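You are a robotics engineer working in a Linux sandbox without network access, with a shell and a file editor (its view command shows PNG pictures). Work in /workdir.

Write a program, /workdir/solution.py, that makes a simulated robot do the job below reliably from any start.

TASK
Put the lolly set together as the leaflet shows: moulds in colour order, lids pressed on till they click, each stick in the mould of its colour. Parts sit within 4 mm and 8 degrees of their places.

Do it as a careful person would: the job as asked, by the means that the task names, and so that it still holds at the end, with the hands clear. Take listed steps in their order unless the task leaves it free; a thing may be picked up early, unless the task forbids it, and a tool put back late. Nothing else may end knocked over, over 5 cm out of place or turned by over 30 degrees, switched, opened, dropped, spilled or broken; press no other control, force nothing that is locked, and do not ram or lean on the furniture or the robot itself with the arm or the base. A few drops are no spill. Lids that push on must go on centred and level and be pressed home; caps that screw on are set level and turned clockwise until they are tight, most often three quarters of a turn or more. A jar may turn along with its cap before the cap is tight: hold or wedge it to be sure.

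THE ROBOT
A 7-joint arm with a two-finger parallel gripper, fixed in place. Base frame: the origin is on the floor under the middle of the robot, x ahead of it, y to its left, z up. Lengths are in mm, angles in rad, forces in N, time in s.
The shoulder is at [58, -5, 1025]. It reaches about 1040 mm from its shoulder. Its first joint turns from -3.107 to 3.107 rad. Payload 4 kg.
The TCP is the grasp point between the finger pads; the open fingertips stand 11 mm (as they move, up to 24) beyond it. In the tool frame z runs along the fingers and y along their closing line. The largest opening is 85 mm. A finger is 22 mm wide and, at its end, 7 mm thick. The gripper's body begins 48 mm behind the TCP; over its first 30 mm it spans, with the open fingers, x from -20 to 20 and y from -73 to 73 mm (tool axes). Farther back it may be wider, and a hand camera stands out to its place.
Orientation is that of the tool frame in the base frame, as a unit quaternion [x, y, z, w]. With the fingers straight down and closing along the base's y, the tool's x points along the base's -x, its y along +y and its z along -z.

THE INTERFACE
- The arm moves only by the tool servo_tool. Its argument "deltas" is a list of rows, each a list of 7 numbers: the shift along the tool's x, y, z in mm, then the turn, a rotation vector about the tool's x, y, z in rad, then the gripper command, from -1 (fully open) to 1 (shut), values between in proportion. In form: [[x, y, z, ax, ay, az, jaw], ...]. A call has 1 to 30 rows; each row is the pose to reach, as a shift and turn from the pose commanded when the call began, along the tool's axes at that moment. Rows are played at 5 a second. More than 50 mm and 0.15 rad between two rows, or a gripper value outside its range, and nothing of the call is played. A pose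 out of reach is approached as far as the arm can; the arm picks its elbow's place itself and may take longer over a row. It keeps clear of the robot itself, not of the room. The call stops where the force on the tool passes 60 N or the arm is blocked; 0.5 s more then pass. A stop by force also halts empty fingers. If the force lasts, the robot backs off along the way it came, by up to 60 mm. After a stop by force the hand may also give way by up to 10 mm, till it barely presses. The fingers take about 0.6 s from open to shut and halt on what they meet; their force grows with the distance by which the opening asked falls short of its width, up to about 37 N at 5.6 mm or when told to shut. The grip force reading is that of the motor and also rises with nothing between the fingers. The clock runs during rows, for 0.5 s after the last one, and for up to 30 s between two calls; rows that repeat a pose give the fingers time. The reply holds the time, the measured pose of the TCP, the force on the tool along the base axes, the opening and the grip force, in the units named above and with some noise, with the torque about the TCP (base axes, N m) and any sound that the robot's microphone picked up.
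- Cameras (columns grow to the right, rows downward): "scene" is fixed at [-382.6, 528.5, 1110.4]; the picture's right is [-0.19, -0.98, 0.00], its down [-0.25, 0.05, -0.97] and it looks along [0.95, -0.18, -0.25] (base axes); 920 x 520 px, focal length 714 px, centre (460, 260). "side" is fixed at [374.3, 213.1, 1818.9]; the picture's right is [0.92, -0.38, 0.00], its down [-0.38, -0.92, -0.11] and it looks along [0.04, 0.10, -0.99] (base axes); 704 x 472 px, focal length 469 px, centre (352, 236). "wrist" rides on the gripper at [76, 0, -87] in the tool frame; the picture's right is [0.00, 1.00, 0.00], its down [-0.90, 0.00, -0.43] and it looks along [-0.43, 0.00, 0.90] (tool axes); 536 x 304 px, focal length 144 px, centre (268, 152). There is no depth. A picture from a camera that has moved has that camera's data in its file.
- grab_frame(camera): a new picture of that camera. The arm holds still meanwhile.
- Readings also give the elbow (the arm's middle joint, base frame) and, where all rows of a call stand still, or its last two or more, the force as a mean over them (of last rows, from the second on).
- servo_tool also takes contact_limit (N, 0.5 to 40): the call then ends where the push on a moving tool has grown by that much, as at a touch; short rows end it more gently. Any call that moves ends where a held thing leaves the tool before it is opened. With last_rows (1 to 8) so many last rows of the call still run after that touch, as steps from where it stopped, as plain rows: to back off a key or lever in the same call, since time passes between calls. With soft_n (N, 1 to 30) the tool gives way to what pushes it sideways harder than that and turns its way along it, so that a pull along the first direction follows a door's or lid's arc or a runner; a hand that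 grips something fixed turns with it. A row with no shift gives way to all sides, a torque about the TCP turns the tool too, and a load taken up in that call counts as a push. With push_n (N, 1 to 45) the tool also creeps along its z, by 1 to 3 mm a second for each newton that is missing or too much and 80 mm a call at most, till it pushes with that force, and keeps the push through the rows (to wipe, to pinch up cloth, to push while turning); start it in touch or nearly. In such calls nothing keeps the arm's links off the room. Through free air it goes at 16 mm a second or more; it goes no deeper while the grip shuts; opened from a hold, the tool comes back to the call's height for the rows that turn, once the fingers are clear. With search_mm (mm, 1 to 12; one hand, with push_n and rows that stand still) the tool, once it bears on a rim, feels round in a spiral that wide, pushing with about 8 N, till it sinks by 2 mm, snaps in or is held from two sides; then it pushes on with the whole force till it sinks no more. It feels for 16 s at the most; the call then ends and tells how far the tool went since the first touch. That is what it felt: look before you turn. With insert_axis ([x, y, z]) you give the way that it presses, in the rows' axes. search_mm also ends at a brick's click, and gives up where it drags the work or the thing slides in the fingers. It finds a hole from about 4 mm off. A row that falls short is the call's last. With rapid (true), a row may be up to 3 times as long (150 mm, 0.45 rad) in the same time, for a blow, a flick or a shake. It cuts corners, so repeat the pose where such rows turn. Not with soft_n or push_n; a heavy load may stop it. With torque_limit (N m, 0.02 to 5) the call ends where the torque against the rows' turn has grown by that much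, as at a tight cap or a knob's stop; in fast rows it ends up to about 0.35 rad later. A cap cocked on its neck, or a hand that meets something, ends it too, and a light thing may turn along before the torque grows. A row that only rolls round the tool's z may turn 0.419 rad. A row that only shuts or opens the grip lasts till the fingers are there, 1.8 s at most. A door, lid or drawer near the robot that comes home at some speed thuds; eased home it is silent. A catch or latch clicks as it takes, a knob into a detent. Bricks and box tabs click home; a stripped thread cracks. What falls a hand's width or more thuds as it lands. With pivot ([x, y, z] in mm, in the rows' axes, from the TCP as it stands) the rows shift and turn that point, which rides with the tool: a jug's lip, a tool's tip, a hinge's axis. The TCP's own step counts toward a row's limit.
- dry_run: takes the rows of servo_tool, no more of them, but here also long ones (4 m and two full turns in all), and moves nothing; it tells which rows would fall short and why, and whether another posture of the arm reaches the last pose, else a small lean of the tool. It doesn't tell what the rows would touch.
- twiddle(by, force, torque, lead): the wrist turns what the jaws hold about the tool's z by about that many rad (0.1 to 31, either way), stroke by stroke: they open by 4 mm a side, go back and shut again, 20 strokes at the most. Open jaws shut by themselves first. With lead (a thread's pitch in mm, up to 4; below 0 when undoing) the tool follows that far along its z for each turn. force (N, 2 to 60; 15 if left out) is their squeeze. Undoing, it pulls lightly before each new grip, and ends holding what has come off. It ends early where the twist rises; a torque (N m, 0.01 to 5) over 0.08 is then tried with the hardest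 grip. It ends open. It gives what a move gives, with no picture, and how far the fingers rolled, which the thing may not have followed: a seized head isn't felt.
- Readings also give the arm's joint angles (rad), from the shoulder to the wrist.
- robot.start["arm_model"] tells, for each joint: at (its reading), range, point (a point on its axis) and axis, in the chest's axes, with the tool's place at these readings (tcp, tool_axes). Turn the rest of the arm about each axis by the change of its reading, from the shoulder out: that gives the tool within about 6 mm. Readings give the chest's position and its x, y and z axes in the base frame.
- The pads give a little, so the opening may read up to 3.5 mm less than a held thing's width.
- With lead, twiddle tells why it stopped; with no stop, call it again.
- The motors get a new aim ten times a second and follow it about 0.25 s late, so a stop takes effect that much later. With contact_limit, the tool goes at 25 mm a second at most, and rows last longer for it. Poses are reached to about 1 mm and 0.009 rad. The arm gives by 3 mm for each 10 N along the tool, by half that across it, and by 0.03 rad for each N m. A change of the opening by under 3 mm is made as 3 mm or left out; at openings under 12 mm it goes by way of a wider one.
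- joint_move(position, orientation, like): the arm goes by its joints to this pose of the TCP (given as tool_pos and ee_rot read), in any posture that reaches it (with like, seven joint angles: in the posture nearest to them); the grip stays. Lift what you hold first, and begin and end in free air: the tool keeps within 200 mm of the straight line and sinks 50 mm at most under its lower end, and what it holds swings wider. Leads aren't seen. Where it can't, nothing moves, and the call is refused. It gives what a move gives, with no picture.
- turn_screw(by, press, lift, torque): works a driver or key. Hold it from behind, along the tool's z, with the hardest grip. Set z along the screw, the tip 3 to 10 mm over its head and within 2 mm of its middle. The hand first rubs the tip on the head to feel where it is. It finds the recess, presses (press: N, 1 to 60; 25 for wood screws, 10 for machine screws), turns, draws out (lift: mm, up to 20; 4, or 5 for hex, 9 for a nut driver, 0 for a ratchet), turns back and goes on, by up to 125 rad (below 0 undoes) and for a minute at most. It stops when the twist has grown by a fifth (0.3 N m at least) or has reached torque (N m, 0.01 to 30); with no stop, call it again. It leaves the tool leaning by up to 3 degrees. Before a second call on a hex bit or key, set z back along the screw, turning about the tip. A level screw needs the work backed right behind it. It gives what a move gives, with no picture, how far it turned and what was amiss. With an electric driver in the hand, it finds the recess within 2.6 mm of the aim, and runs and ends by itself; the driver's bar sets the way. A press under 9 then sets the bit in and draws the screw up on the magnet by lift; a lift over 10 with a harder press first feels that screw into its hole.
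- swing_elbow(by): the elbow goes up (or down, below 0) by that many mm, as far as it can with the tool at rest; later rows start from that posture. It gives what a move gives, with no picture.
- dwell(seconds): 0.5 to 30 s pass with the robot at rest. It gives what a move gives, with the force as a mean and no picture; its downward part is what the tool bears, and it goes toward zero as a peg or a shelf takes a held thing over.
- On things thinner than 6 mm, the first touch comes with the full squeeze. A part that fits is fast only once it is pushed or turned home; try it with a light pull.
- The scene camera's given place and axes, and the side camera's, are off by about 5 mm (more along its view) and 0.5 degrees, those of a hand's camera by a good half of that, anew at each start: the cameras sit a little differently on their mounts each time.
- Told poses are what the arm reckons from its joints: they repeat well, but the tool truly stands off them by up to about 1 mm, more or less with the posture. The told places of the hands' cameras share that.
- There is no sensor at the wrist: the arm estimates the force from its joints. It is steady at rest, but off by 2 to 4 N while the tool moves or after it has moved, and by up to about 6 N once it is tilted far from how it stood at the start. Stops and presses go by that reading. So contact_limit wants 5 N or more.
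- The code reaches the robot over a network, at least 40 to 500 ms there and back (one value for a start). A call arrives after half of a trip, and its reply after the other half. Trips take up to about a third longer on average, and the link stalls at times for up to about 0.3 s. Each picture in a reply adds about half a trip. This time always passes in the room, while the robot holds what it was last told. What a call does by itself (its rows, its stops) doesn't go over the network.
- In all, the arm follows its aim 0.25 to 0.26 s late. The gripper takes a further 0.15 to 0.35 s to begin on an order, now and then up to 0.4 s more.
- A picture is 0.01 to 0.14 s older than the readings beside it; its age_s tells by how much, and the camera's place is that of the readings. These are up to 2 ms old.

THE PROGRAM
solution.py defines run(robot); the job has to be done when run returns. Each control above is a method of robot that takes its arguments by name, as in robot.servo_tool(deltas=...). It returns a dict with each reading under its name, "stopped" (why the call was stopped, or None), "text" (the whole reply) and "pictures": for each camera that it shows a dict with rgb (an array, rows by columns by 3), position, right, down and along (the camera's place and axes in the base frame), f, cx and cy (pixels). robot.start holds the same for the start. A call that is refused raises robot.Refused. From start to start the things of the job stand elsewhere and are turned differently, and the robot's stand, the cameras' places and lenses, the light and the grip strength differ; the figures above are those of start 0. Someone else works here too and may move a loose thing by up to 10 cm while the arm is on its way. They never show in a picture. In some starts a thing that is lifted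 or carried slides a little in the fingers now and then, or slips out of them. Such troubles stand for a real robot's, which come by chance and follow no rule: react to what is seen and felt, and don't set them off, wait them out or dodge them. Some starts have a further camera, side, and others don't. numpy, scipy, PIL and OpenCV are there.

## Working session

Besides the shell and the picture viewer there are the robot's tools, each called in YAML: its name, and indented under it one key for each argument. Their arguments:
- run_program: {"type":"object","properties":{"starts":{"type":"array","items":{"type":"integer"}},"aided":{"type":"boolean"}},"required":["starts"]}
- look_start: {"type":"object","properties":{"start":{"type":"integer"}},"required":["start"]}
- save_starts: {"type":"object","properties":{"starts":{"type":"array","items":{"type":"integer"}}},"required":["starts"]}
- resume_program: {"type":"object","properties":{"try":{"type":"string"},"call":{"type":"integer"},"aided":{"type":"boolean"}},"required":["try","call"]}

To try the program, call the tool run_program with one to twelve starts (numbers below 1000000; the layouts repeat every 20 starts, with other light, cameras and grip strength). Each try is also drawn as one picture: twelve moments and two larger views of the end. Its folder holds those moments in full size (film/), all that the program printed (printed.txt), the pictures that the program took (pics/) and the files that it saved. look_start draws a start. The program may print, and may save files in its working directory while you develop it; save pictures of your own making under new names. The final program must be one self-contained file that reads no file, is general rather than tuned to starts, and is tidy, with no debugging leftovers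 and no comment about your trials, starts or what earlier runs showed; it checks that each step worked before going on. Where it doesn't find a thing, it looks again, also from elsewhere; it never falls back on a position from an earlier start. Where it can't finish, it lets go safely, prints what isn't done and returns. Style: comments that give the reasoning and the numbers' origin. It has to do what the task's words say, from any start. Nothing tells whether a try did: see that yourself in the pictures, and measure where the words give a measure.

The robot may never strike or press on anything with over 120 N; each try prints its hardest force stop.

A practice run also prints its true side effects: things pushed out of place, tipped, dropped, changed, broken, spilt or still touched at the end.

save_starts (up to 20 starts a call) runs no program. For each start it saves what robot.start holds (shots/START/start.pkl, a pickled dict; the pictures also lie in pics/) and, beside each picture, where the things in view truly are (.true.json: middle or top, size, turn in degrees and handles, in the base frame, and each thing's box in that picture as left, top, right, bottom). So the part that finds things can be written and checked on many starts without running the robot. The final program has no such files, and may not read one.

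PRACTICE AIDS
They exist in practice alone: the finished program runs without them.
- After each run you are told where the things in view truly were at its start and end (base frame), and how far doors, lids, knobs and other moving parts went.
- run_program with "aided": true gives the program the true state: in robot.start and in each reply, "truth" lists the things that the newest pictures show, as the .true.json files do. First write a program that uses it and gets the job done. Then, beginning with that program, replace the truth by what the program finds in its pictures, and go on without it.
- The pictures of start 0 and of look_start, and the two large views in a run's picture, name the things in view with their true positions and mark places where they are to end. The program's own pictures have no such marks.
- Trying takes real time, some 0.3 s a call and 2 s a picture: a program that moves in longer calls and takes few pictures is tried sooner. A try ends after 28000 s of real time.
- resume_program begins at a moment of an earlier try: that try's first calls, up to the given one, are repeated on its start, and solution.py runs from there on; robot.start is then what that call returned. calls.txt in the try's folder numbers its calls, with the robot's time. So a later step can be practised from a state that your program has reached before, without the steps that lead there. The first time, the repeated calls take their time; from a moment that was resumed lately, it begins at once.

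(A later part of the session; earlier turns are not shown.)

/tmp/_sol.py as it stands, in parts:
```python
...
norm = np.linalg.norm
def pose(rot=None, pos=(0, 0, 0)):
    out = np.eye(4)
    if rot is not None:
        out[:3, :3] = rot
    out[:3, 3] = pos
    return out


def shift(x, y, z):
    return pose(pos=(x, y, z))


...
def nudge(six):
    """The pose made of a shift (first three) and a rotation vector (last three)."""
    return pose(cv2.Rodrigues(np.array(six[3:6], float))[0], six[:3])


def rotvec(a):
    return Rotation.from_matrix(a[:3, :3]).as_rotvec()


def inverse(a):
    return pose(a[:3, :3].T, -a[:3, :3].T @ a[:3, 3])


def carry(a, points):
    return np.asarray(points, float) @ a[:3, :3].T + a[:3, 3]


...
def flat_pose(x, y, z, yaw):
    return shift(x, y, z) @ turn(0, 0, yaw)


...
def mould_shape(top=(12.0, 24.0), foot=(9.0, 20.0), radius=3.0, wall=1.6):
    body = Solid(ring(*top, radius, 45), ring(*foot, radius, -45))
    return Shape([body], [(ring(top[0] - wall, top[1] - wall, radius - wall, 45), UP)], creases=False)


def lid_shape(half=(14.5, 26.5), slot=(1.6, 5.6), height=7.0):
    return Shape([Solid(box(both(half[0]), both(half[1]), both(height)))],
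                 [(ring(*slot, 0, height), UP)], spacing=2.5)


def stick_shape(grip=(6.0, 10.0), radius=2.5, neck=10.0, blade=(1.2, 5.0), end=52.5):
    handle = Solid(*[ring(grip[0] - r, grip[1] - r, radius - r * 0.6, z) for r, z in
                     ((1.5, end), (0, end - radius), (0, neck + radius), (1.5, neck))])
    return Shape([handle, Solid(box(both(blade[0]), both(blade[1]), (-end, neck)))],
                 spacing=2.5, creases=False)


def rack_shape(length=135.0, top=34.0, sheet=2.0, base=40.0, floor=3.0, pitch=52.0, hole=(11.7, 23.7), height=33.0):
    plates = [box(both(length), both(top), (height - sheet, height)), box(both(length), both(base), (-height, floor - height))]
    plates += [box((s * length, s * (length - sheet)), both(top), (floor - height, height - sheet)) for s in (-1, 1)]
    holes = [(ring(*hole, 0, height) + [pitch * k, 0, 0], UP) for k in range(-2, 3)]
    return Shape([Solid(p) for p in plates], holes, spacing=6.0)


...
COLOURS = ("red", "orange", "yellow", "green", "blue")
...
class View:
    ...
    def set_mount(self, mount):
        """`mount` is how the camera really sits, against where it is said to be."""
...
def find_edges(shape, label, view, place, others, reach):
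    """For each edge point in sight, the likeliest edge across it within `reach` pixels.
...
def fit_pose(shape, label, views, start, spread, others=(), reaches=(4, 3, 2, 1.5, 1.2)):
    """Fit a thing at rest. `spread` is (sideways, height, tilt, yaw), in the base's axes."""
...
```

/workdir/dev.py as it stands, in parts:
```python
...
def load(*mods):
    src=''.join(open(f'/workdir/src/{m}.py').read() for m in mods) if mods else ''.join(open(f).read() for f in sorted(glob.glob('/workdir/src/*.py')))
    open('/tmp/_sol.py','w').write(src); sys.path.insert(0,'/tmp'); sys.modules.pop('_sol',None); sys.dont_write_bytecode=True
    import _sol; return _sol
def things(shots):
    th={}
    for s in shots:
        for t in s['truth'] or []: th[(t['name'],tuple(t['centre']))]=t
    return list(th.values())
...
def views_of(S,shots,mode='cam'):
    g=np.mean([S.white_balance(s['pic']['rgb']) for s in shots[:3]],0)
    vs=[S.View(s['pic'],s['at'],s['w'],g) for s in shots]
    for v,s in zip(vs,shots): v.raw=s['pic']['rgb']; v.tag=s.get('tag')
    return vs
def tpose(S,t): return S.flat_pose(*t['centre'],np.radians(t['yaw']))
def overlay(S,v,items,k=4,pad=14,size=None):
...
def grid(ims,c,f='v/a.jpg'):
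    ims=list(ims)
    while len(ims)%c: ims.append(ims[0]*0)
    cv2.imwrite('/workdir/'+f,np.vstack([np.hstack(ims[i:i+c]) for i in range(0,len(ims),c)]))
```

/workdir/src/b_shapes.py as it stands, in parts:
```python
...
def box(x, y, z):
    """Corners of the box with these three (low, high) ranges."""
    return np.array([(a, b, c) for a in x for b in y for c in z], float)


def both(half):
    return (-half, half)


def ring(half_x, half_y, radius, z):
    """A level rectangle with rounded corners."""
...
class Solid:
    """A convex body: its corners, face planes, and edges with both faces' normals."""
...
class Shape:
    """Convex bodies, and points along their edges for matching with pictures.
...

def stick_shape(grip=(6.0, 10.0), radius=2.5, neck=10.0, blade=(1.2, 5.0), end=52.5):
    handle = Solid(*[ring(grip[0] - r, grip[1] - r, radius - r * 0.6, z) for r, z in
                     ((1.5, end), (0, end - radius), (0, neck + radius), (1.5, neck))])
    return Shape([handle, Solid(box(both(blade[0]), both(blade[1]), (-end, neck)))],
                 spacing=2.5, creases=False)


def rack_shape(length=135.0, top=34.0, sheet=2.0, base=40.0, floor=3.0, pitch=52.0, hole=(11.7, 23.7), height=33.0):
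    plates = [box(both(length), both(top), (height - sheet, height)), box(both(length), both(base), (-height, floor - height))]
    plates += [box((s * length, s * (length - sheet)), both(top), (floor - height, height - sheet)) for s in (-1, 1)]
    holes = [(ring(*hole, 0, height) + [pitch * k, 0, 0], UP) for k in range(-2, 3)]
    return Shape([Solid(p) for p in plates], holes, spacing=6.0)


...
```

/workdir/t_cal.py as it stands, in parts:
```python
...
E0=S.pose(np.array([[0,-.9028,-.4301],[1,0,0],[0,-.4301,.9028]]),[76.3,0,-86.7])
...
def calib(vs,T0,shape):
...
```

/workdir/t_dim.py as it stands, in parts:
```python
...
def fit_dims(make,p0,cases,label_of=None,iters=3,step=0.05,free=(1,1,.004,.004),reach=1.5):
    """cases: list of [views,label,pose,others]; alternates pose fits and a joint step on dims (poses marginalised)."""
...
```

run_program:
  starts: [0]
  aided: true

```text
start 0: the program ran to its end; ended at 322 s after 157 calls; force stops 0; side effects: none; picture: runs/009_start0/film.png
truly, at the start (base frame, mm): lolly rack middle [482.0, 473.0, 773.0], turned -117.0 degrees; red lolly mould middle [380.0, 620.0, 793.0], turned -51.0 degrees; red lolly stick middle [714.0, 259.0, 800.0], turned -45.0 degrees; orange lolly mould middle [300.0, 680.0, 793.0], turned -98.0 degrees; orange lolly stick middle [814.0, 159.0, 800.0], turned -45.0 degrees; yellow lolly mould middle [355.0, 533.0, 793.0], turned -45.0 degrees; yellow lolly stick middle [681.0, 292.0, 800.0], turned -45.0 degrees; green lolly mould middle [214.0, 559.0, 793.0], turned -80.0 degrees; green lolly stick middle [782.0, 191.0, 800.0], turned -45.0 degrees; blue lolly mould middle [272.0, 523.0, 793.0], turned -90.0 degrees; blue lolly stick middle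 [748.0, 225.0, 800.0], turned -45.0 degrees; drip lid middle [721.0, 346.0, 755.0], turned -4.0 degrees; drip lid middle [613.0, 112.0, 755.0], turned -113.0 degrees; drip lid middle [665.0, 199.0, 755.0], turned 168.0 degrees; drip lid middle [704.0, 114.0, 755.0], turned -45.0 degrees; drip lid middle [763.0, 71.0, 755.0], turned -128.0 degrees
truly, at the end (base frame, mm): lolly rack middle [482.0, 473.0, 773.0], turned -117.0 degrees; red lolly mould middle [380.0, 620.0, 793.0], turned -51.0 degrees; red lolly stick middle [714.0, 259.0, 800.0], turned -45.0 degrees; orange lolly mould middle [300.0, 680.0, 793.0], turned -98.0 degrees; orange lolly stick middle [814.0, 159.0, 800.0], turned -45.0 degrees; yellow lolly mould middle [482.0, 473.0, 796.0], turned -116.0 degrees; yellow lolly stick middle [681.0, 292.0, 800.0], turned -45.0 degrees; green lolly mould middle [214.0, 559.0, 793.0], turned -80.0 degrees; green lolly stick middle [782.0, 191.0, 800.0], turned -45.0 degrees; blue lolly mould middle [272.0, 523.0, 793.0], turned -90.0 degrees; blue lolly stick middle [748.0, 225.0, 800.0], turned -45.0 degrees; drip lid middle [721.0, 346.0, 755.0], turned -4.0 degrees; drip lid middle [482.0, 473.0, 840.0], turned -117.0 degrees; drip lid middle [665.0, 199.0, 755.0], turned 168.0 degrees; drip lid middle [704.0, 114.0, 755.0], turned -45.0 degrees; drip lid middle [763.0, 71.0, 755.0], turned -128.0 degrees
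2.8, 0.4, 5.3], [0.0, 0.0, 6.0]), ([1.1, -0.2, 10.4], [-1.0, 0.0, 0.0])]
    up [('drip lid', [483.0, 473.0, 873.0], -117.0, 0)]
wiggle2 (-2, 1, 0) [-1.8  0.8  5.4] [-2.3  1.6  9.9] 9s [([-0.0, 0.6, 5.6], [-1.0, 0.0, 6.0]), ([-2.3, 1.6, 9.9], [-1.0, 1.0, 0.0])]
    up [('drip lid', [482.0, 470.0, 873.0], -117.0, 0)]
wiggle2 (1.5, -2, 0) [ 1.9 -2.  13.1] [ 2.5 -1.7 13.1] 13s [([2.1, -1.8, 13.3], [-2.0, -2.0, 8.0]), ([1.9, -1.8, 13.2], [-1.0, -0.0, 7.0]), ([2.5, -1.7, 13.1], [-2.0, -0.0, 7.0])]
    up [('drip lid', [481.0, 475.0, 865.0], -116.0, 0)]
wiggle2 (0, 2, 0.03) [-0.1  1.6  5.6] [1.1 2.  5.5] 12s [([0.8, 2.0, 5.7], [-1.0, 0.0, 7.0]), ([0.8, 2.2, 5.7], [0.0, 1.0, 6.0]), ([1.1, 2.0, 5.5], [-1.0, 0.0, 6.0])]
    up [('drip lid', [484.0, 472.0, 874.0], -119.0, 0)]
wiggle2 (1, 1, -0.05) [1.4 1.3 5.3] [1.1 1.6 9.7] 13s [([1.9, 1.5, 5.4], [-2.0, 1.0, 6.0]), ([2.2, 1.9, 5.3], [-0.0, 3.0, 4.0]), ([1.1, 1.6, 9.7], [0.0, 0.0, -0.0])]
    up [('drip lid', [484.0, 473.0, 873.0], -114.0, 0)]
search (1.2, 0, 0) [1.2 0.5 5.4] [ 4.2 -2.1 11.9] 6s ['the tool went since the first touch: [-1.3, 3.3, -6.6]', 'stopped in row 10: it sank and bears again, or is held from two sides; the commanded pose is now the measured one']
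  aim-at [ 0.2 -0.6  1.3]
    up [('drip lid', [482.0, 478.0, 870.0], -117.0, 0)]
search (-2, 1, 0) [-1.6  1.   4.7] [ 1.6 -0.2 13.1] 6s ['the tool went since the first touch: [0.4, 3.7, -7.9]', 'stopped in row 10: it sank and bears again, or is held from two sides; the commanded pose is now the measured one']
  aim-at [ 0.1 -0.4  0.6]
    up [('drip lid', [483.0, 475.0, 870.0], -117.0, 0)]
search (1.5, -2, 0) [ 1.7 -2.1  5.5] [-0.4  0.5 13.3] 6s ['the tool went since the first touch: [1.0, -3.6, -7.7]', 'stopped in row 10: it sank and bears again, or is held from two sides; the commanded pose is now the measured one']
  aim-at [-1.00000000e-01 -5.68434189e-14  7.00000000e-01]
    up [('drip lid', [483.0, 472.0, 870.0], -117.0, 1)]
search (0, 2, 0.03) [0.3 1.9 5.4] [ 2.8 -1.7 12.8] 9s ['the tool went since the first touch: [-1.9, 3.8, -7.0]', 'stopped in row 10: it sank and bears again, or is held from two sides; the commanded pose is now the measured one']
  aim-at [ 0.2 -0.1  0.2]
    up [('drip lid', [482.0, 476.0, 870.0], -118.0, 0)]
search (1, 1, -0.05) [0.9 1.4 5.4] [ 0.3 10.4  6.5] 17s ['the tool went since the first touch: [7.6, -5.5, -1.2]']
  aim-at [-8.75500298  6.03701602  7.5       ]
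    up [('drip lid', [492.0, 467.0, 871.0], -115.0, 1)]
```

```bash
cd /workdir && tail -n +9 runs/009_start0/printed.txt | head -22
```

```text
wiggle (1.2, 0, 0) [1.5 0.1 5.4] [ 1.4 -0.1  8.1] 9s [([2.1, 0.1, 5.3], [-1.0, 1.0, 4.0]), ([1.4, -0.1, 8.1], [-0.0, 1.0, 0.0])]
    up [('drip lid', [483.0, 474.0, 876.0], -116.0, 0)]
wiggle (-2, 1, 0) [-1.7  0.8  5.4] [-2.4  1.5  7.5] 5s [([-2.4, 1.5, 7.5], [-0.0, 1.0, -0.0])]
    up [('drip lid', [483.0, 470.0, 875.0], -117.0, 0)]
wiggle (1.5, -2, 0) [ 1.4 -1.6 12.9] [ 1.5 -1.4 12.8] 13s [([1.8, -1.7, 13.0], [-1.0, -0.0, 4.0]), ([1.3, -1.6, 13.0], [-1.0, -0.0, 4.0]), ([1.5, -1.4, 12.8], [0.0, -1.0, 5.0])]
    up [('drip lid', [481.0, 475.0, 868.0], -117.0, 0)]
wiggle (0, 2, 0.03) [-0.4  1.6  5.4] [0.4 2.4 5.1] 13s [([0.5, 1.8, 5.4], [1.0, -0.0, 4.0]), ([0.8, 1.6, 5.4], [1.0, 2.0, 4.0]), ([0.4, 2.4, 5.1], [-0.0, 1.0, 3.0])]
    up [('drip lid', [484.0, 471.0, 876.0], -118.0, 0)]
wiggle (1, 1, -0.05) [1.1 1.3 5.2] [0.6 2.1 7.9] 13s [([1.4, 1.0, 5.3], [-1.0, 0.0, 4.0]), ([0.9, 1.0, 5.3], [-0.0, 1.0, 4.0]), ([0.6, 2.1, 7.9], [-0.0, 0.0, -1.0])]
    up [('drip lid', [483.0, 473.0, 875.0], -114.0, 0)]
wiggle2 (1.2, 0, 0) [1.  0.5 5.2] [ 1.1 -0.2 10.4] 13s [([2.5, 0.3, 5.3], [-0.0, 2.0, 6.0]), ([2.8, 0.4, 5.3], [0.0, 0.0, 6.0]), ([1.1, -0.2, 10.4], [-1.0, 0.0, 0.0])]
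    up [('drip lid', [483.0, 473.0, 873.0], -117.0, 0)]
wiggle2 (-2, 1, 0) [-1.8  0.8  5.4] [-2.3  1.6  9.9] 9s [([-0.0, 0.6, 5.6], [-1.0, 0.0, 6.0]), ([-2.3, 1.6, 9.9], [-1.0, 1.0, 0.0])]
    up [('drip lid', [482.0, 470.0, 873.0], -117.0, 0)]
wiggle2 (1.5, -2, 0) [ 1.9 -2.  13.1] [ 2.5 -1.7 13.1] 13s [([2.1, -1.8, 13.3], [-2.0, -2.0, 8.0]), ([1.9, -1.8, 13.2], [-1.0, -0.0, 7.0]), ([2.5, -1.7, 13.1], [-2.0, -0.0, 7.0])]
    up [('drip lid', [481.0, 475.0, 865.0], -116.0, 0)]
wiggle2 (0, 2, 0.03) [-0.1  1.6  5.6] [1.1 2.  5.5] 12s [([0.8, 2.0, 5.7], [-1.0, 0.0, 7.0]), ([0.8, 2.2, 5.7], [0.0, 1.0, 6.0]), ([1.1, 2.0, 5.5], [-1.0, 0.0, 6.0])]
    up [('drip lid', [484.0, 472.0, 874.0], -119.0, 0)]
wiggle2 (1, 1, -0.05) [1.4 1.3 5.3] [1.1 1.6 9.7] 13s [([1.9, 1.5, 5.4], [-2.0, 1.0, 6.0]), ([2.2, 1.9, 5.3], [-0.0, 3.0, 4.0]), ([1.1, 1.6, 9.7], [0.0, 0.0, -0.0])]
    up [('drip lid', [484.0, 473.0, 873.0], -114.0, 0)]
search (1.2, 0, 0) [1.2 0.5 5.4] [ 4.2 -2.1 11.9] 6s ['the tool went since the first touch: [-1.3, 3.3, -6.6]', 'stopped in row 10: it sank and bears again, or is held from two sides; the commanded pose is now the measured one']
  aim-at [ 0.2 -0.6  1.3]
```

```bash
cd /workdir && cat > t_dim2.py <<'EOF'
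from t_dim import *
cases=[]
for fn in sorted(glob.glob('runs/00[56]*/shots.pkl')):
    sh=pickle.load(open(fn,'rb')); th=things(sh); rk=[t for t in th if 'rack' in t['name']][0]
    vs=views_of(S,sh); M,T,f=t_cal.calib(vs,tpose(S,rk),S.rack_shape(base=39,floor=8))
    print(fn[9:16],M[:3,3],S.rotvec(M)*1000,T[:3,3]-rk['centre'],'sup %.3f'%f.support)
    cases+=[[vs[-4:],S.GREY,T,()]]
fit_dims(lambda p:S.rack_shape(135,p[0],p[1],p[2],p[3],p[4],p[5:7],p[7]),[34,2,39,9,52,11.7,23.7,33],cases,iters=6,free=(2,2,.005,.005),reach=2)
vs,_,T,_=cases[2]
grid([overlay(S,v,[(S.rack_shape(base=39,floor=9),S.GREY,T)],4,size=(900,700)) for v in vs],2)
EOF
python3 t_dim2.py
```

```text
start0/ [-2.73 -0.42  6.28] [ 0.24  1.88 -0.36] [-0.41  1.83 -2.27] sup 0.664
start1/ [-3.21  1.26 -3.99] [ 3.18 -0.75  5.46] [ 0.13 -1.65  0.77] sup 0.708
start13 [-1.78  0.07  2.07] [ 3.7   2.18 -7.77] [0.2  0.24 0.1 ] sup 0.715
start17 [-3.81  3.37 -5.01] [ 7.   -1.21 -0.35] [ 0.46 -0.81  1.23] sup 0.728
start19 [0.58 1.37 2.1 ] [ 0.18  5.94 -2.2 ] [-1.2   0.07 -2.84] sup 0.698
start3/ [-0.3   2.82 -1.99] [ 2.12 -0.02 -1.21] [0.29 0.15 0.39] sup 0.752
start4/ [-1.91 -1.94 -0.08] [-3.   -0.15 -4.03] [-0.46  0.99 -0.28] sup 0.684
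start6/ [-1.39 -0.58  3.86] [-0.04 -2.75 -0.9 ] [0.31 1.9  0.75] sup 0.710
[34.02  1.77 39.22  7.42 51.98 11.63 23.74 32.26] sup 0.786
[34.03  1.61 39.32  6.78 51.98 11.62 23.74 31.99] sup 0.791
[34.03  1.51 39.35  6.57 51.98 11.61 23.74 31.9 ] sup 0.791
[34.04  1.45 39.37  6.47 51.98 11.61 23.75 31.87] sup 0.791
[34.04  1.4  39.38  6.43 51.98 11.61 23.75 31.85] sup 0.791
[34.04  1.37 39.38  6.42 51.98 11.61 23.74 31.85] sup 0.791
sigma [0.03 0.23 0.07 0.75 0.02 0.03 0.04 0.35]
```

View /workdir/v/a.jpg

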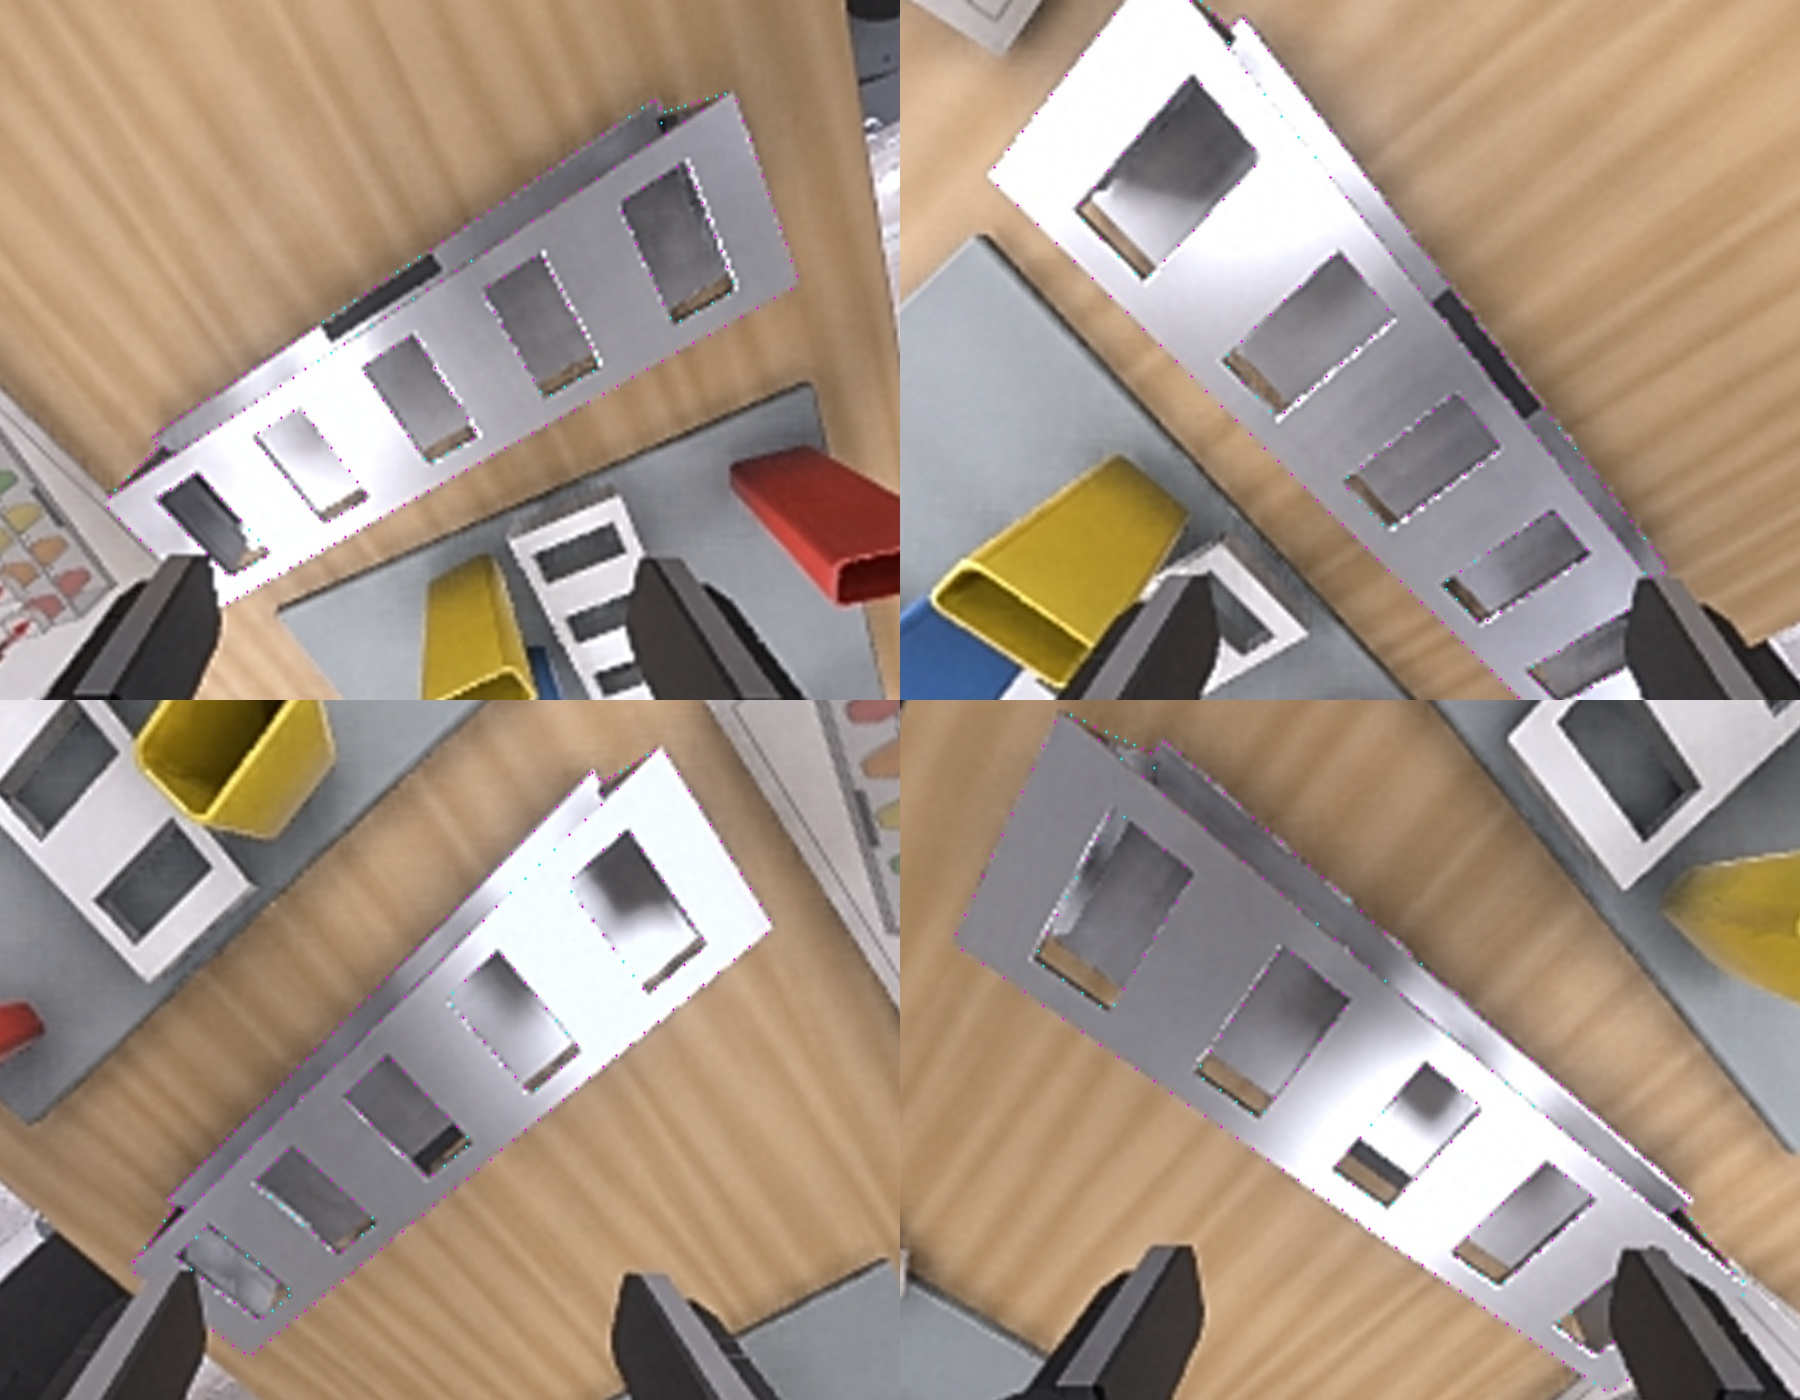

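```bash
cd /workdir && sed -i 's/length=135.0, top=34.0, sheet=2.0, base=40.0, floor=3.0, pitch=52.0, hole=(11.7, 23.7)/length=135.0, top=34.0, sheet=1.6, base=39.5, floor=8.5, pitch=52.0, hole=(11.6, 23.7)/' src/b_shapes.py && cat > t_cal2.py <<'EOF'
from t_cal import *
sp=S.rack_shape()
for fn in sorted(glob.glob('runs/00[56]*/shots.pkl')):
    sh=pickle.load(open(fn,'rb')); th=things(sh); rk=[t for t in th if 'rack' in t['name']][0]
    vs=views_of(S,sh); M,T,f=calib(vs,tpose(S,rk),sp)
    E=[(v,S.find_edges(sp,S.GREY,v,T,(),1.5)) for v in vs]; E=[(v,e) for v,e in E if e]
    def res(x,use,tilt):
        out=[]
        for v,e in E[-use:]:
            P=S.carry(S.inverse(v.told@M@S.nudge(x[:6]))@T@S.nudge([*x[6:9],x[14]*tilt,x[15]*tilt,x[9]]),e[0]); n=P[:,:2]/P[:,2:]
            uv=n*(1+x[10]*LENS+x[11]*LENS*(n**2).sum(1,keepdims=True))*v.focal+v.centre+x[12:14]*0
            out.append(((uv-e[2])*e[1]).sum(1)*e[3]*e[4])
        return np.r_[np.concatenate(out),x*[.02,.02,.02,10,10,10,0,0,0,0,1,1,1,1,1,1]]
    for use,LENS,tilt in ((10,0,0),(10,1,0),(10,0,1),(4,0,0)):
        r=least_squares(res,np.zeros(16),loss='cauchy',f_scale=.4,args=(use,tilt),x_scale='jac'); x=r.x
        print(fn[9:16],use,LENS,tilt,(M@S.nudge(x[:6]))[:3,3],(T@S.nudge([*x[6:9],0,0,0]))[:3,3]-rk['centre'],x[10:12]*1000,x[14:]*1000,'%.1f'%r.cost)
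    print('   per view',[ (S.fit_pose(sp,S.GREY,[v],T,(3,3,.0001,.01)).pose[:3,3]-T[:3,3]).round(1).tolist() for v in vs[-4:]])
EOF
python3 t_cal2.py
```

```text
start0/ 10 0 0 [-2.7  -0.03  5.91] [-0.38  1.9  -1.85] [0. 0.] [0. 0.] 73.5
start0/ 10 1 0 [-2.88 -0.35  6.05] [-0.37  1.88 -2.2 ] [ 2.32 -1.22] [0. 0.] 72.3
start0/ 10 0 1 [-2.73 -0.33  6.29] [-0.4   1.93 -2.29] [ 0. -0.] [-1.43 -2.09] 72.8
start0/ 4 0 0 [-2.52 -0.66  7.99] [-0.38  1.89 -3.97] [0. 0.] [0. 0.] 29.2
   per view [[-0.1, 0.0, 0.9], [0.0, -0.1, 0.1], [0.0, -0.0, -0.2], [-0.1, -0.1, 0.2]]
start1/ 10 0 0 [-3.41  1.89 -4.69] [ 0.11 -1.66  1.52] [0. 0.] [0. 0.] 59.0
start1/ 10 1 0 [-3.55  1.6  -5.05] [ 0.08 -1.69  1.11] [2.7  0.51] [0. 0.] 58.7
start1/ 10 0 1 [-3.4   1.9  -4.66] [ 0.11 -1.65  1.5 ] [0. 0.] [-0.75 -0.77] 58.9
start1/ 4 0 0 [ -2.63  20.26 -45.3 ] [ 0.08 -1.76 46.17] [0. 0.] [0. 0.] 18.2
   per view [[-0.3, -0.1, -0.5], [-0.0, -0.0, -0.2], [0.1, -0.2, 0.0], [0.1, 0.1, -0.1]]
start13 10 0 0 [-1.79  0.25  2.07] [0.23 0.27 0.22] [0. 0.] [0. 0.] 58.1
start13 10 1 0 [-1.66 -0.06  1.67] [ 0.23  0.28 -0.57] [ 5.47 -0.44] [0. 0.] 56.5
start13 10 0 1 [-1.79  0.24  2.09] [0.2  0.29 0.2 ] [ 0. -0.] [1.4  0.09] 58.0
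start13 4 0 0 [-0.89 -5.53 15.29] [  0.21   0.23 -14.75] [0. 0.] [0. 0.] 19.9
   per view [[-0.3, 0.1, -0.6], [-0.0, 0.1, -0.4], [0.3, -0.2, -0.9], [-0.1, -0.3, -0.3]]
start17 10 0 0 [-3.83  4.   -5.69] [ 0.46 -0.76  1.97] [0. 0.] [0. 0.] 48.9
start17 10 1 0 [-3.81  4.06 -5.72] [ 0.46 -0.76  2.07] [-0.02 -0.32] [0. 0.] 48.8
start17 10 0 1 [-3.79  3.87 -5.43] [ 0.45 -0.76  1.75] [0. 0.] [ 0.43 -2.55] 48.4
start17 4 0 0 [15.1   3.77 -1.76] [ 0.4  -0.83 -1.81] [0. 0.] [0. 0.] 23.1
   per view [[-0.1, 0.2, -0.2], [0.1, 0.2, -0.5], [0.2, -0.4, -0.5], [-0.3, 0.1, 0.4]]
start19 10 0 0 [0.48 1.31 2.05] [-1.25  0.07 -2.88] [0. 0.] [0. 0.] 52.9
start19 10 1 0 [0.49 0.76 1.26] [-1.33  0.02 -3.72] [ 6.91 -0.51] [0. 0.] 50.8
start19 10 0 1 [0.5  0.99 2.43] [-1.24  0.07 -3.28] [-0. -0.] [-0.79  2.51] 52.1
start19 4 0 0 [1.97 1.47 0.23] [-1.34  0.02 -1.32] [0. 0.] [0. 0.] 20.7
   per view [[-0.4, -0.2, -0.9], [-0.6, -0.1, -0.9], [-0.0, -0.1, -0.4], [0.2, 0.2, 0.5]]
start3/ 10 0 0 [-0.33  3.43 -2.62] [0.29 0.12 1.11] [0. 0.] [0. 0.] 40.6
start3/ 10 1 0 [-0.32  3.13 -2.75] [0.28 0.12 0.69] [ 2.43 -0.36] [0. 0.] 40.4
start3/ 10 0 1 [-0.33  3.33 -2.49] [0.33 0.09 0.97] [-0. -0.] [-2.29  0.27] 40.4
start3/ 4 0 0 [ 0.74  3.83 -3.73] [0.26 0.11 2.18] [0. 0.] [0. 0.] 21.3
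   per view [[-0.1, -0.2, -0.3], [-0.1, 0.1, -0.4], [-0.1, -0.1, -0.5], [0.0, 0.1, 0.3]]
start4/ 10 0 0 [-1.96 -1.29 -0.7 ] [-0.41  1.    0.4 ] [0. 0.] [0. 0.] 68.7
start4/ 10 1 0 [-1.88 -1.88 -1.25] [-0.41  1.01 -0.52] [ 7.08 -1.42] [0. 0.] 66.4
start4/ 10 0 1 [-1.92 -1.81  0.01] [-0.37  0.97 -0.34] [0. 0.] [-2.31  3.3 ] 67.1
start4/ 4 0 0 [-2.34 -5.8   8.55] [ -0.46   0.99 -10.11] [0. 0.] [0. 0.] 27.0
   per view [[-0.1, -0.1, 0.4], [-0.0, 0.2, -0.6], [-0.1, 0.0, -0.4], [-0.0, -0.2, -0.3]]
start6/ 10 0 0 [-1.33 -0.09  3.23] [0.33 1.92 1.49] [0. 0.] [0. 0.] 55.5
start6/ 10 1 0 [-1.33 -0.35  3.32] [0.33 1.93 1.08] [ 1.71 -0.41] [0. 0.] 55.4
start6/ 10 0 1 [-1.31 -0.16  3.3 ] [0.24 1.94 1.42] [-0. -0.] [ 3.41 -0.06] 55.1
start6/ 4 0 0 [-2.48 -0.22  4.4 ] [0.29 1.92 0.22] [0. 0.] [0. 0.] 28.8
   per view [[-0.1, 0.1, 0.4], [-0.0, -0.1, -0.1], [0.0, 0.1, -0.1], [0.0, -0.2, -0.1]]
```

```bash
cd /workdir && cat > t_cal3.py <<'EOF'
from t_cal import *
sp=S.rack_shape(); SH={'mould':S.mould_shape(),'lid':S.lid_shape(),'stick':S.stick_shape(neck=7)}
out={}
for fn in sorted(glob.glob('runs/00[56]*/shots.pkl')):
    sh=pickle.load(open(fn,'rb')); th=things(sh); rk=[t for t in th if 'rack' in t['name']][0]
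    vs=views_of(S,sh); M,T,f=calib(vs,tpose(S,rk),sp); out[fn]=(M,T)
    d=T[:3,3]-rk['centre']; print(fn[9:16],'rack',d,'in rack frame',T[:3,:3].T@d,rk['centre'],rk['yaw'])
    for kind in SH:
        D=[]
        for t in th:
            if kind in t['name'] and t['tilt']<3:
                lab=S.GREY if kind=='lid' else S.COLOURS.index(t['name'].split()[0])
                f=S.fit_pose(SH[kind],lab,vs,tpose(S,t),(3,3,.005,.05)); D.append([*(f.pose[:3,3]-t['centre']),f.support])
        print('    ',kind,np.mean(D,0),np.std(D,0))
pickle.dump(out,open('cal.pkl','wb'))
EOF
python3 t_cal3.py
```

```text
start0/ rack [-0.39  1.88 -2.  ] in rack frame [-1.51 -1.19 -2.  ] [482.0, 473.0, 773.0] -117.0
     mould [-0.85  1.67 -1.73  0.39] [0.75 0.63 0.74 0.06]
     lid [ 0.15  0.97 -2.6   0.64] [0.37 0.34 0.09 0.03]
     stick [ 0.52  1.16 -2.56  0.29] [0.82 0.64 0.42 0.05]
start1/ rack [ 0.11 -1.63  1.69] in rack frame [0.74 1.46 1.69] [498.0, 232.0, 773.0] -149.0
     mould [ 0.   -1.5   0.53  0.47] [0.56 0.36 0.8  0.08]
     lid [-0.97 -1.77  2.36  0.67] [0.45 0.46 0.07 0.08]
     stick [-1.14 -1.2   1.57  0.3 ] [0.44 0.45 0.31 0.09]
start13 rack [0.21 0.27 0.12] in rack frame [0.34 0.01 0.12] [429.0, 499.0, 773.0] 50.0
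     mould [-0.86  0.47 -0.44  0.58] [0.52 0.46 0.66 0.07]
     lid [-0.17  0.03  0.13  0.82] [0.37 0.16 0.27 0.01]
     stick [-0.6   0.32 -0.02  0.38] [0.39 0.48 0.2  0.05]
start17 rack [ 0.44 -0.79  1.9 ] in rack frame [0.05 0.9  1.9 ] [447.0, 274.0, 773.0] -148.0
     mould [-0.67 -0.44  1.34  0.51] [0.38 0.38 0.8  0.05]
     lid [ 0.26 -0.68  1.88  0.73] [0.05 0.13 0.1  0.01]
     stick [-0.72 -0.34  1.84  0.32] [0.29 0.43 0.22 0.06]
start19 rack [-1.2   0.07 -2.89] in rack frame [-1.    0.67 -2.89] [546.0, 308.0, 773.0] 30.0
     mould [-0.99 -0.21 -3.1   0.55] [0.31 0.37 0.35 0.07]
     lid [-1.02  0.86 -2.39  0.71] [0.19 0.27 0.45 0.09]
     stick [-0.6   0.51 -3.83  0.31] [0.71 1.08 0.65 0.07]
start3/ rack [0.3  0.13 0.94] in rack frame [ 0.3  -0.13  0.94] [435.0, 313.0, 773.0] 45.0
     mould [-0.1   0.17  0.77  0.62] [0.37 0.12 0.37 0.07]
     lid [ 0.19 -0.05  0.85  0.82] [0.41 0.52 0.26 0.02]
     stick [-0.32  0.07  0.62  0.34] [0.63 0.74 0.1  0.08]
start4/ rack [-0.42  1.    0.38] in rack frame [0.4  1.01 0.38] [562.0, 245.0, 773.0] 44.0
     mould [-0.73  0.44  0.75  0.53] [0.37 0.27 0.47 0.08]
     lid [0.09 0.3  0.01 0.71] [0.48 0.72 0.41 0.07]
     stick [-0.17  0.71 -0.53  0.3 ] [0.33 0.25 0.36 0.09]
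start6/ rack [0.31 1.92 1.26] in rack frame [1.95 0.08 1.26] [517.0, 348.0, 773.0] 78.0
     mould [-0.69  1.41  1.08  0.54] [0.62 0.43 0.35 0.09]
     lid [0.15 1.3  0.94 0.83] [0.31 0.33 0.22 0.01]
     stick [-0.23  1.72  0.87  0.3 ] [0.42 0.58 0.09 0.1 ]
```

```bash
cd /workdir && cat > t_cal4.py <<'EOF'
from t_cal import *
sp=S.rack_shape(); cal=pickle.load(open('cal.pkl','rb')); M,T=cal['runs/005_start0/shots.pkl']
sh=pickle.load(open('runs/008_start0/shots.pkl','rb')); vs=views_of(S,sh)
T0=S.flat_pose(482,473,773,np.radians(-117))
print(M[:3,3],S.rotvec(M)*1000)
for v,s in zip(vs,sh):
    v.set_mount(M)
    f=S.fit_pose(sp,S.GREY,[v],T0,(3,3,.0001,.01)); d=(S.inverse(s['at']@E0)@v.told)
    print('%-14s'%s['tag'],s['at'][:3,3],f.pose[:3,3]-T0[:3,3],'%.2f %d'%(f.support,f.seen),'told-tool',v.told[:3,3]-(s['at']@E0)[:3,3],S.rotvec(d)*1000)
    if s['tag']=='stick aim': break
sh=pickle.load(open('runs/005_start0/shots.pkl','rb')); vs=views_of(S,sh)
for v,s in zip(vs,sh):
    v.set_mount(M)
    f=S.fit_pose(sp,S.GREY,[v],T0,(3,3,.0001,.01)); d=(S.inverse(s['at']@E0)@v.told)
    print('%-14s'%s['tag'],s['at'][:3,3],f.pose[:3,3]-T0[:3,3],'%.2f %d'%(f.support,f.seen),'told-tool',v.told[:3,3]-(s['at']@E0)[:3,3],S.rotvec(d)*1000)
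EOF
python3 t_cal4.py
```

```text
[-2.72 -0.21  6.02] [ 0.81  1.72 -0.24]
over           [ 398.1  297.  1090.1] [-0.53  0.99  0.57] 0.68 92 told-tool [-0.02  0.41 -0.06] [-1.43 -0.19  0.3 ]
mould above    [355.5 532.2 895.6] [-0.04  1.33 -2.41] 0.51 187 told-tool [ 0.09  0.8  -0.08] [ 1.13 -0.75  0.88]
mould around   [354.7 533.3 835.5] [ 1.22  0.31 -2.25] 0.27 125 told-tool [-0.01  0.2   0.22] [ 1.32 -0.49  0.82]
mould held     [355.3 532.7 960.6] [-1.11  1.18 -1.75] 0.33 139 told-tool [ 0.12  0.39 -0.7 ] [ 2.49 -2.2  -0.34]
mould over     [482.5 472.9 959.5] [-0.1   1.63 -1.38] 0.53 140 told-tool [-0.13  0.51  0.08] [-0.58 -1.8   0.45]
mould near     [482.1 472.8 910.1] [-0.37  1.3  -2.02] 0.56 168 told-tool [-0.23  0.21 -0.22] [-0.51 -1.59 -0.12]
mould in       [482.4 473.  839. ] [-0.2   1.77 -2.1 ] 0.59 161 told-tool [0.07 0.51 0.08] [-0.55 -2.12 -0.21]
mould left     [481.9 473.4 899.3] [-0.18  1.31 -2.05] 0.70 173 told-tool [ 0.48  0.05 -0.02] [-1.26 -2.76  1.35]
lid above      [612.7 111.2 829.5] [0. 0. 0.] 0.00 0 told-tool [-0.01  0.59  0.62] [ 0.86 -0.74  1.16]
lid around     [612.1 111.6 769.5] [0. 0. 0.] 0.00 0 told-tool [0.07 0.64 0.32] [ 0.59 -0.03 -0.09]
lid held       [613.2 112.4 960. ] [ 0.76  1.05 -1.57] 0.38 69 told-tool [-0.06  0.13 -0.09] [-0.07 -1.84 -0.32]
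lid near       [481.6 472.4 902.7] [-0.34  1.52 -2.51] 0.56 172 told-tool [-0.07  0.82 -0.09] [ 0.43 -1.49 -1.17]
lid near2      [482.2 472.9 870.8] [-0.06  1.73 -2.16] 0.58 174 told-tool [0.13 0.47 0.23] [-0.27 -1.13  2.17]
lid left       [482.2 473.2 905.9] [-0.13  1.54 -2.36] 0.74 170 told-tool [ 0.33  0.61 -0.47] [-1.29 -1.82 -0.51]
press          [481.7 472.9 877.5] [-0.28  1.55 -2.17] 0.60 124 told-tool [-0.11  0.42  0.16] [-0.03 -1.25 -0.18]
lid left       [482.2 473.1 898. ] [-0.28  1.44 -2.13] 0.67 174 told-tool [-0.11  0.32  0.06] [ 0.15 -1.3  -0.11]
stick above    [681.5 292.4 907.3] [-0.95  2.06 -2.33] 0.39 304 told-tool [0.05 0.49 0.18] [ 0.17 -2.49  0.57]
stick around   [681.4 292.4 847. ] [-2.25  2.29 -2.18] 0.34 240 told-tool [-0.15  0.51  0.38] [-2.24 -1.72  0.91]
stick held     [680.2 292.1 960. ] [ 0.03  1.78 -2.08] 0.50 254 told-tool [ 0.25  0.39 -0.12] [ 0.7  -2.27  1.  ]
stick near     [482.6 473.1 960.3] [ 0.29  1.38 -0.9 ] 0.70 192 told-tool [ 0.1   0.32 -0.07] [-2.76 -0.94  0.14]
stick aim      [482.3 472.6 948.5] [-0.26  1.49 -1.54] 0.69 203 told-tool [-0.    0.72 -0.27] [-2.96 -0.7   0.74]
over           [ 398.1  297.3 1089.7] [-0.22  1.69 -1.14] 0.65 127 told-tool [ 0.02  0.2  -0.06] [-0.05 -0.02  1.06]
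survey         [496.1  52.7 984.9] [-0.65  2.32 -2.15] 0.57 212 told-tool [0.32 0.29 0.24] [-1.1  -0.14 -0.1 ]
survey         [654.8  72.4 984.7] [-0.18  1.64 -2.06] 0.62 186 told-tool [ 0.14  0.05 -0.14] [ 0.21 -0.46  1.58]
survey         [450.6 343.5 984.6] [-0.35  1.56 -0.93] 0.77 158 told-tool [ 0.54 -0.32 -0.1 ] [-0.62 -3.28  1.67]
survey         [231.3 554.7 984.7] [ 0.02  1.39 -2.65] 0.62 199 told-tool [ 0.18  0.18 -0.27] [-0.36 -0.59  1.34]
survey         [184.2 400.7 984.7] [-0.38  1.81 -2.19] 0.65 193 told-tool [ 0.23  0.8  -0.16] [-1.63 -1.31  1.56]
rack           [482.3 473.  933.4] [-0.45  1.9  -1.12] 0.85 178 told-tool [-0.29  0.46 -0.35] [-0.95 -1.01  2.37]
rack           [482.1 473.  889.6] [-0.35  1.81 -1.85] 0.74 235 told-tool [ 0.01  0.35 -0.1 ] [-2.47 -1.53 -0.56]
rack           [481.8 473.1 929.9] [-0.36  1.85 -2.14] 0.72 188 told-tool [ 0.14  0.37 -0.22] [-0.15 -2.3   2.4 ]
rack           [481.6 472.2 889.8] [-0.47  1.78 -1.83] 0.68 248 told-tool [0.09 0.87 0.31] [ 1.37 -0.95  1.38]
```

```bash
cd /workdir && python3 - <<'EOF'
s=open('src/b_shapes.py').read()
i=s.index('def stick_shape'); j=s.index('def rack_shape')
s=s[:i]+'''def stick_shape(grip=(6.0, 10.0), radius=2.5, neck=7.0, blade=(1.0, 5.0), end=52.5):
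    handle = Solid(*[ring(grip[0] - r, grip[1] - r, radius - r * 0.6, z) for r, z in
                     ((1.5, end), (0, end - radius), (0, neck + radius), (1.5, neck))])
    tongue = Solid(box(both(blade[0]), both(blade[1]), (4 - end, neck)), box(both(blade[0]), both(2), (-end, neck)))
    return Shape([handle, tongue], spacing=2.5, creases=False)


'''+s[j:]
open('src/b_shapes.py','w').write(s)
EOF
cat > t_dim3.py <<'EOF'
from t_dim import *
cal=pickle.load(open('cal.pkl','rb')); C={'mould':[],'lid':[],'stick':[]}
SH={'mould':S.mould_shape(),'lid':S.lid_shape(),'stick':S.stick_shape()}
for fn,(M,T) in cal.items():
    sh=pickle.load(open(fn,'rb')); th=things(sh); rk=[t for t in th if 'rack' in t['name']][0]; vs=views_of(S,sh)
    for v in vs: v.set_mount(M)
    d=S.shift(*(T[:3,3]-rk['centre'])); L=[(t,k) for t in th for k in C if k in t['name'] and t['tilt']<3]
    for t,k in L:
        lab=S.GREY if k=='lid' else S.COLOURS.index(t['name'].split()[0])
        oth=[(d@tpose(S,u),SH[kk].solids) for u,kk in L if u is not t]
        if k=='stick': oth.append((d@tpose(S,t),[S.Solid(S.box((-30,30),(-12,12),(-53,-22)))]))
        near=sorted(vs,key=lambda v:np.linalg.norm(v.eye[:3,3]-t['centre']))[:5]
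        C[k].append([near,lab,d@tpose(S,t),oth])
pickle.dump(C,open('cases.pkl','wb')) if 0 else None
fit_dims(lambda p:S.mould_shape(p[:2],p[2:4],p[4],p[5]),[12,24,9,20,3,1.6],C['mould'],iters=4,free=(1,.3,.004,.02))
fit_dims(lambda p:S.lid_shape(p[:2],p[2:4],p[4]),[14.5,26.5,1.6,5.6,7],C['lid'],iters=4,free=(1,.3,.004,.02))
fit_dims(lambda p:S.stick_shape(p[:2],p[2],p[3],p[4:6]),[6,10,2.5,7,1,5],C['stick'],iters=4,free=(1,.3,.02,.03))
ims=[]
for k in C:
    for c in C[k][2:40:7]: ims.append(overlay(S,c[0][0],[(SH[k],c[1],c[2],c[3])],6,size=(320,420)))
grid(ims[:18],6)
EOF
python3 t_dim3.py
```

```text
[11.74 23.74  8.29 19.9   3.45  1.84] sup 0.523
[11.61 23.58  8.08 19.84  3.23  1.83] sup 0.630
[11.52 23.46  7.97 19.79  2.97  1.78] sup 0.642
[11.43 23.36  7.89 19.74  2.69  1.71] sup 0.646
sigma [0.04 0.05 0.08 0.1  0.16 0.05]
[14.65 26.63  2.08  6.02  6.63] sup 0.763
[14.67 26.65  2.1   6.03  6.61] sup 0.794
[14.68 26.65  2.1   6.03  6.61] sup 0.795
[14.68 26.65  2.1   6.03  6.61] sup 0.795
sigma [0.03 0.04 0.06 0.09 0.04]
[5.56 9.57 2.81 7.44 1.12 5.08] sup 0.518
[5.55 9.52 2.91 8.22 1.25 5.04] sup 0.670
[5.58 9.51 2.97 8.5  1.29 5.02] sup 0.690
[5.58 9.51 2.99 8.61 1.31 5.02] sup 0.694
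sigma [0.06 0.05 0.13 0.15 0.19 0.11]
```

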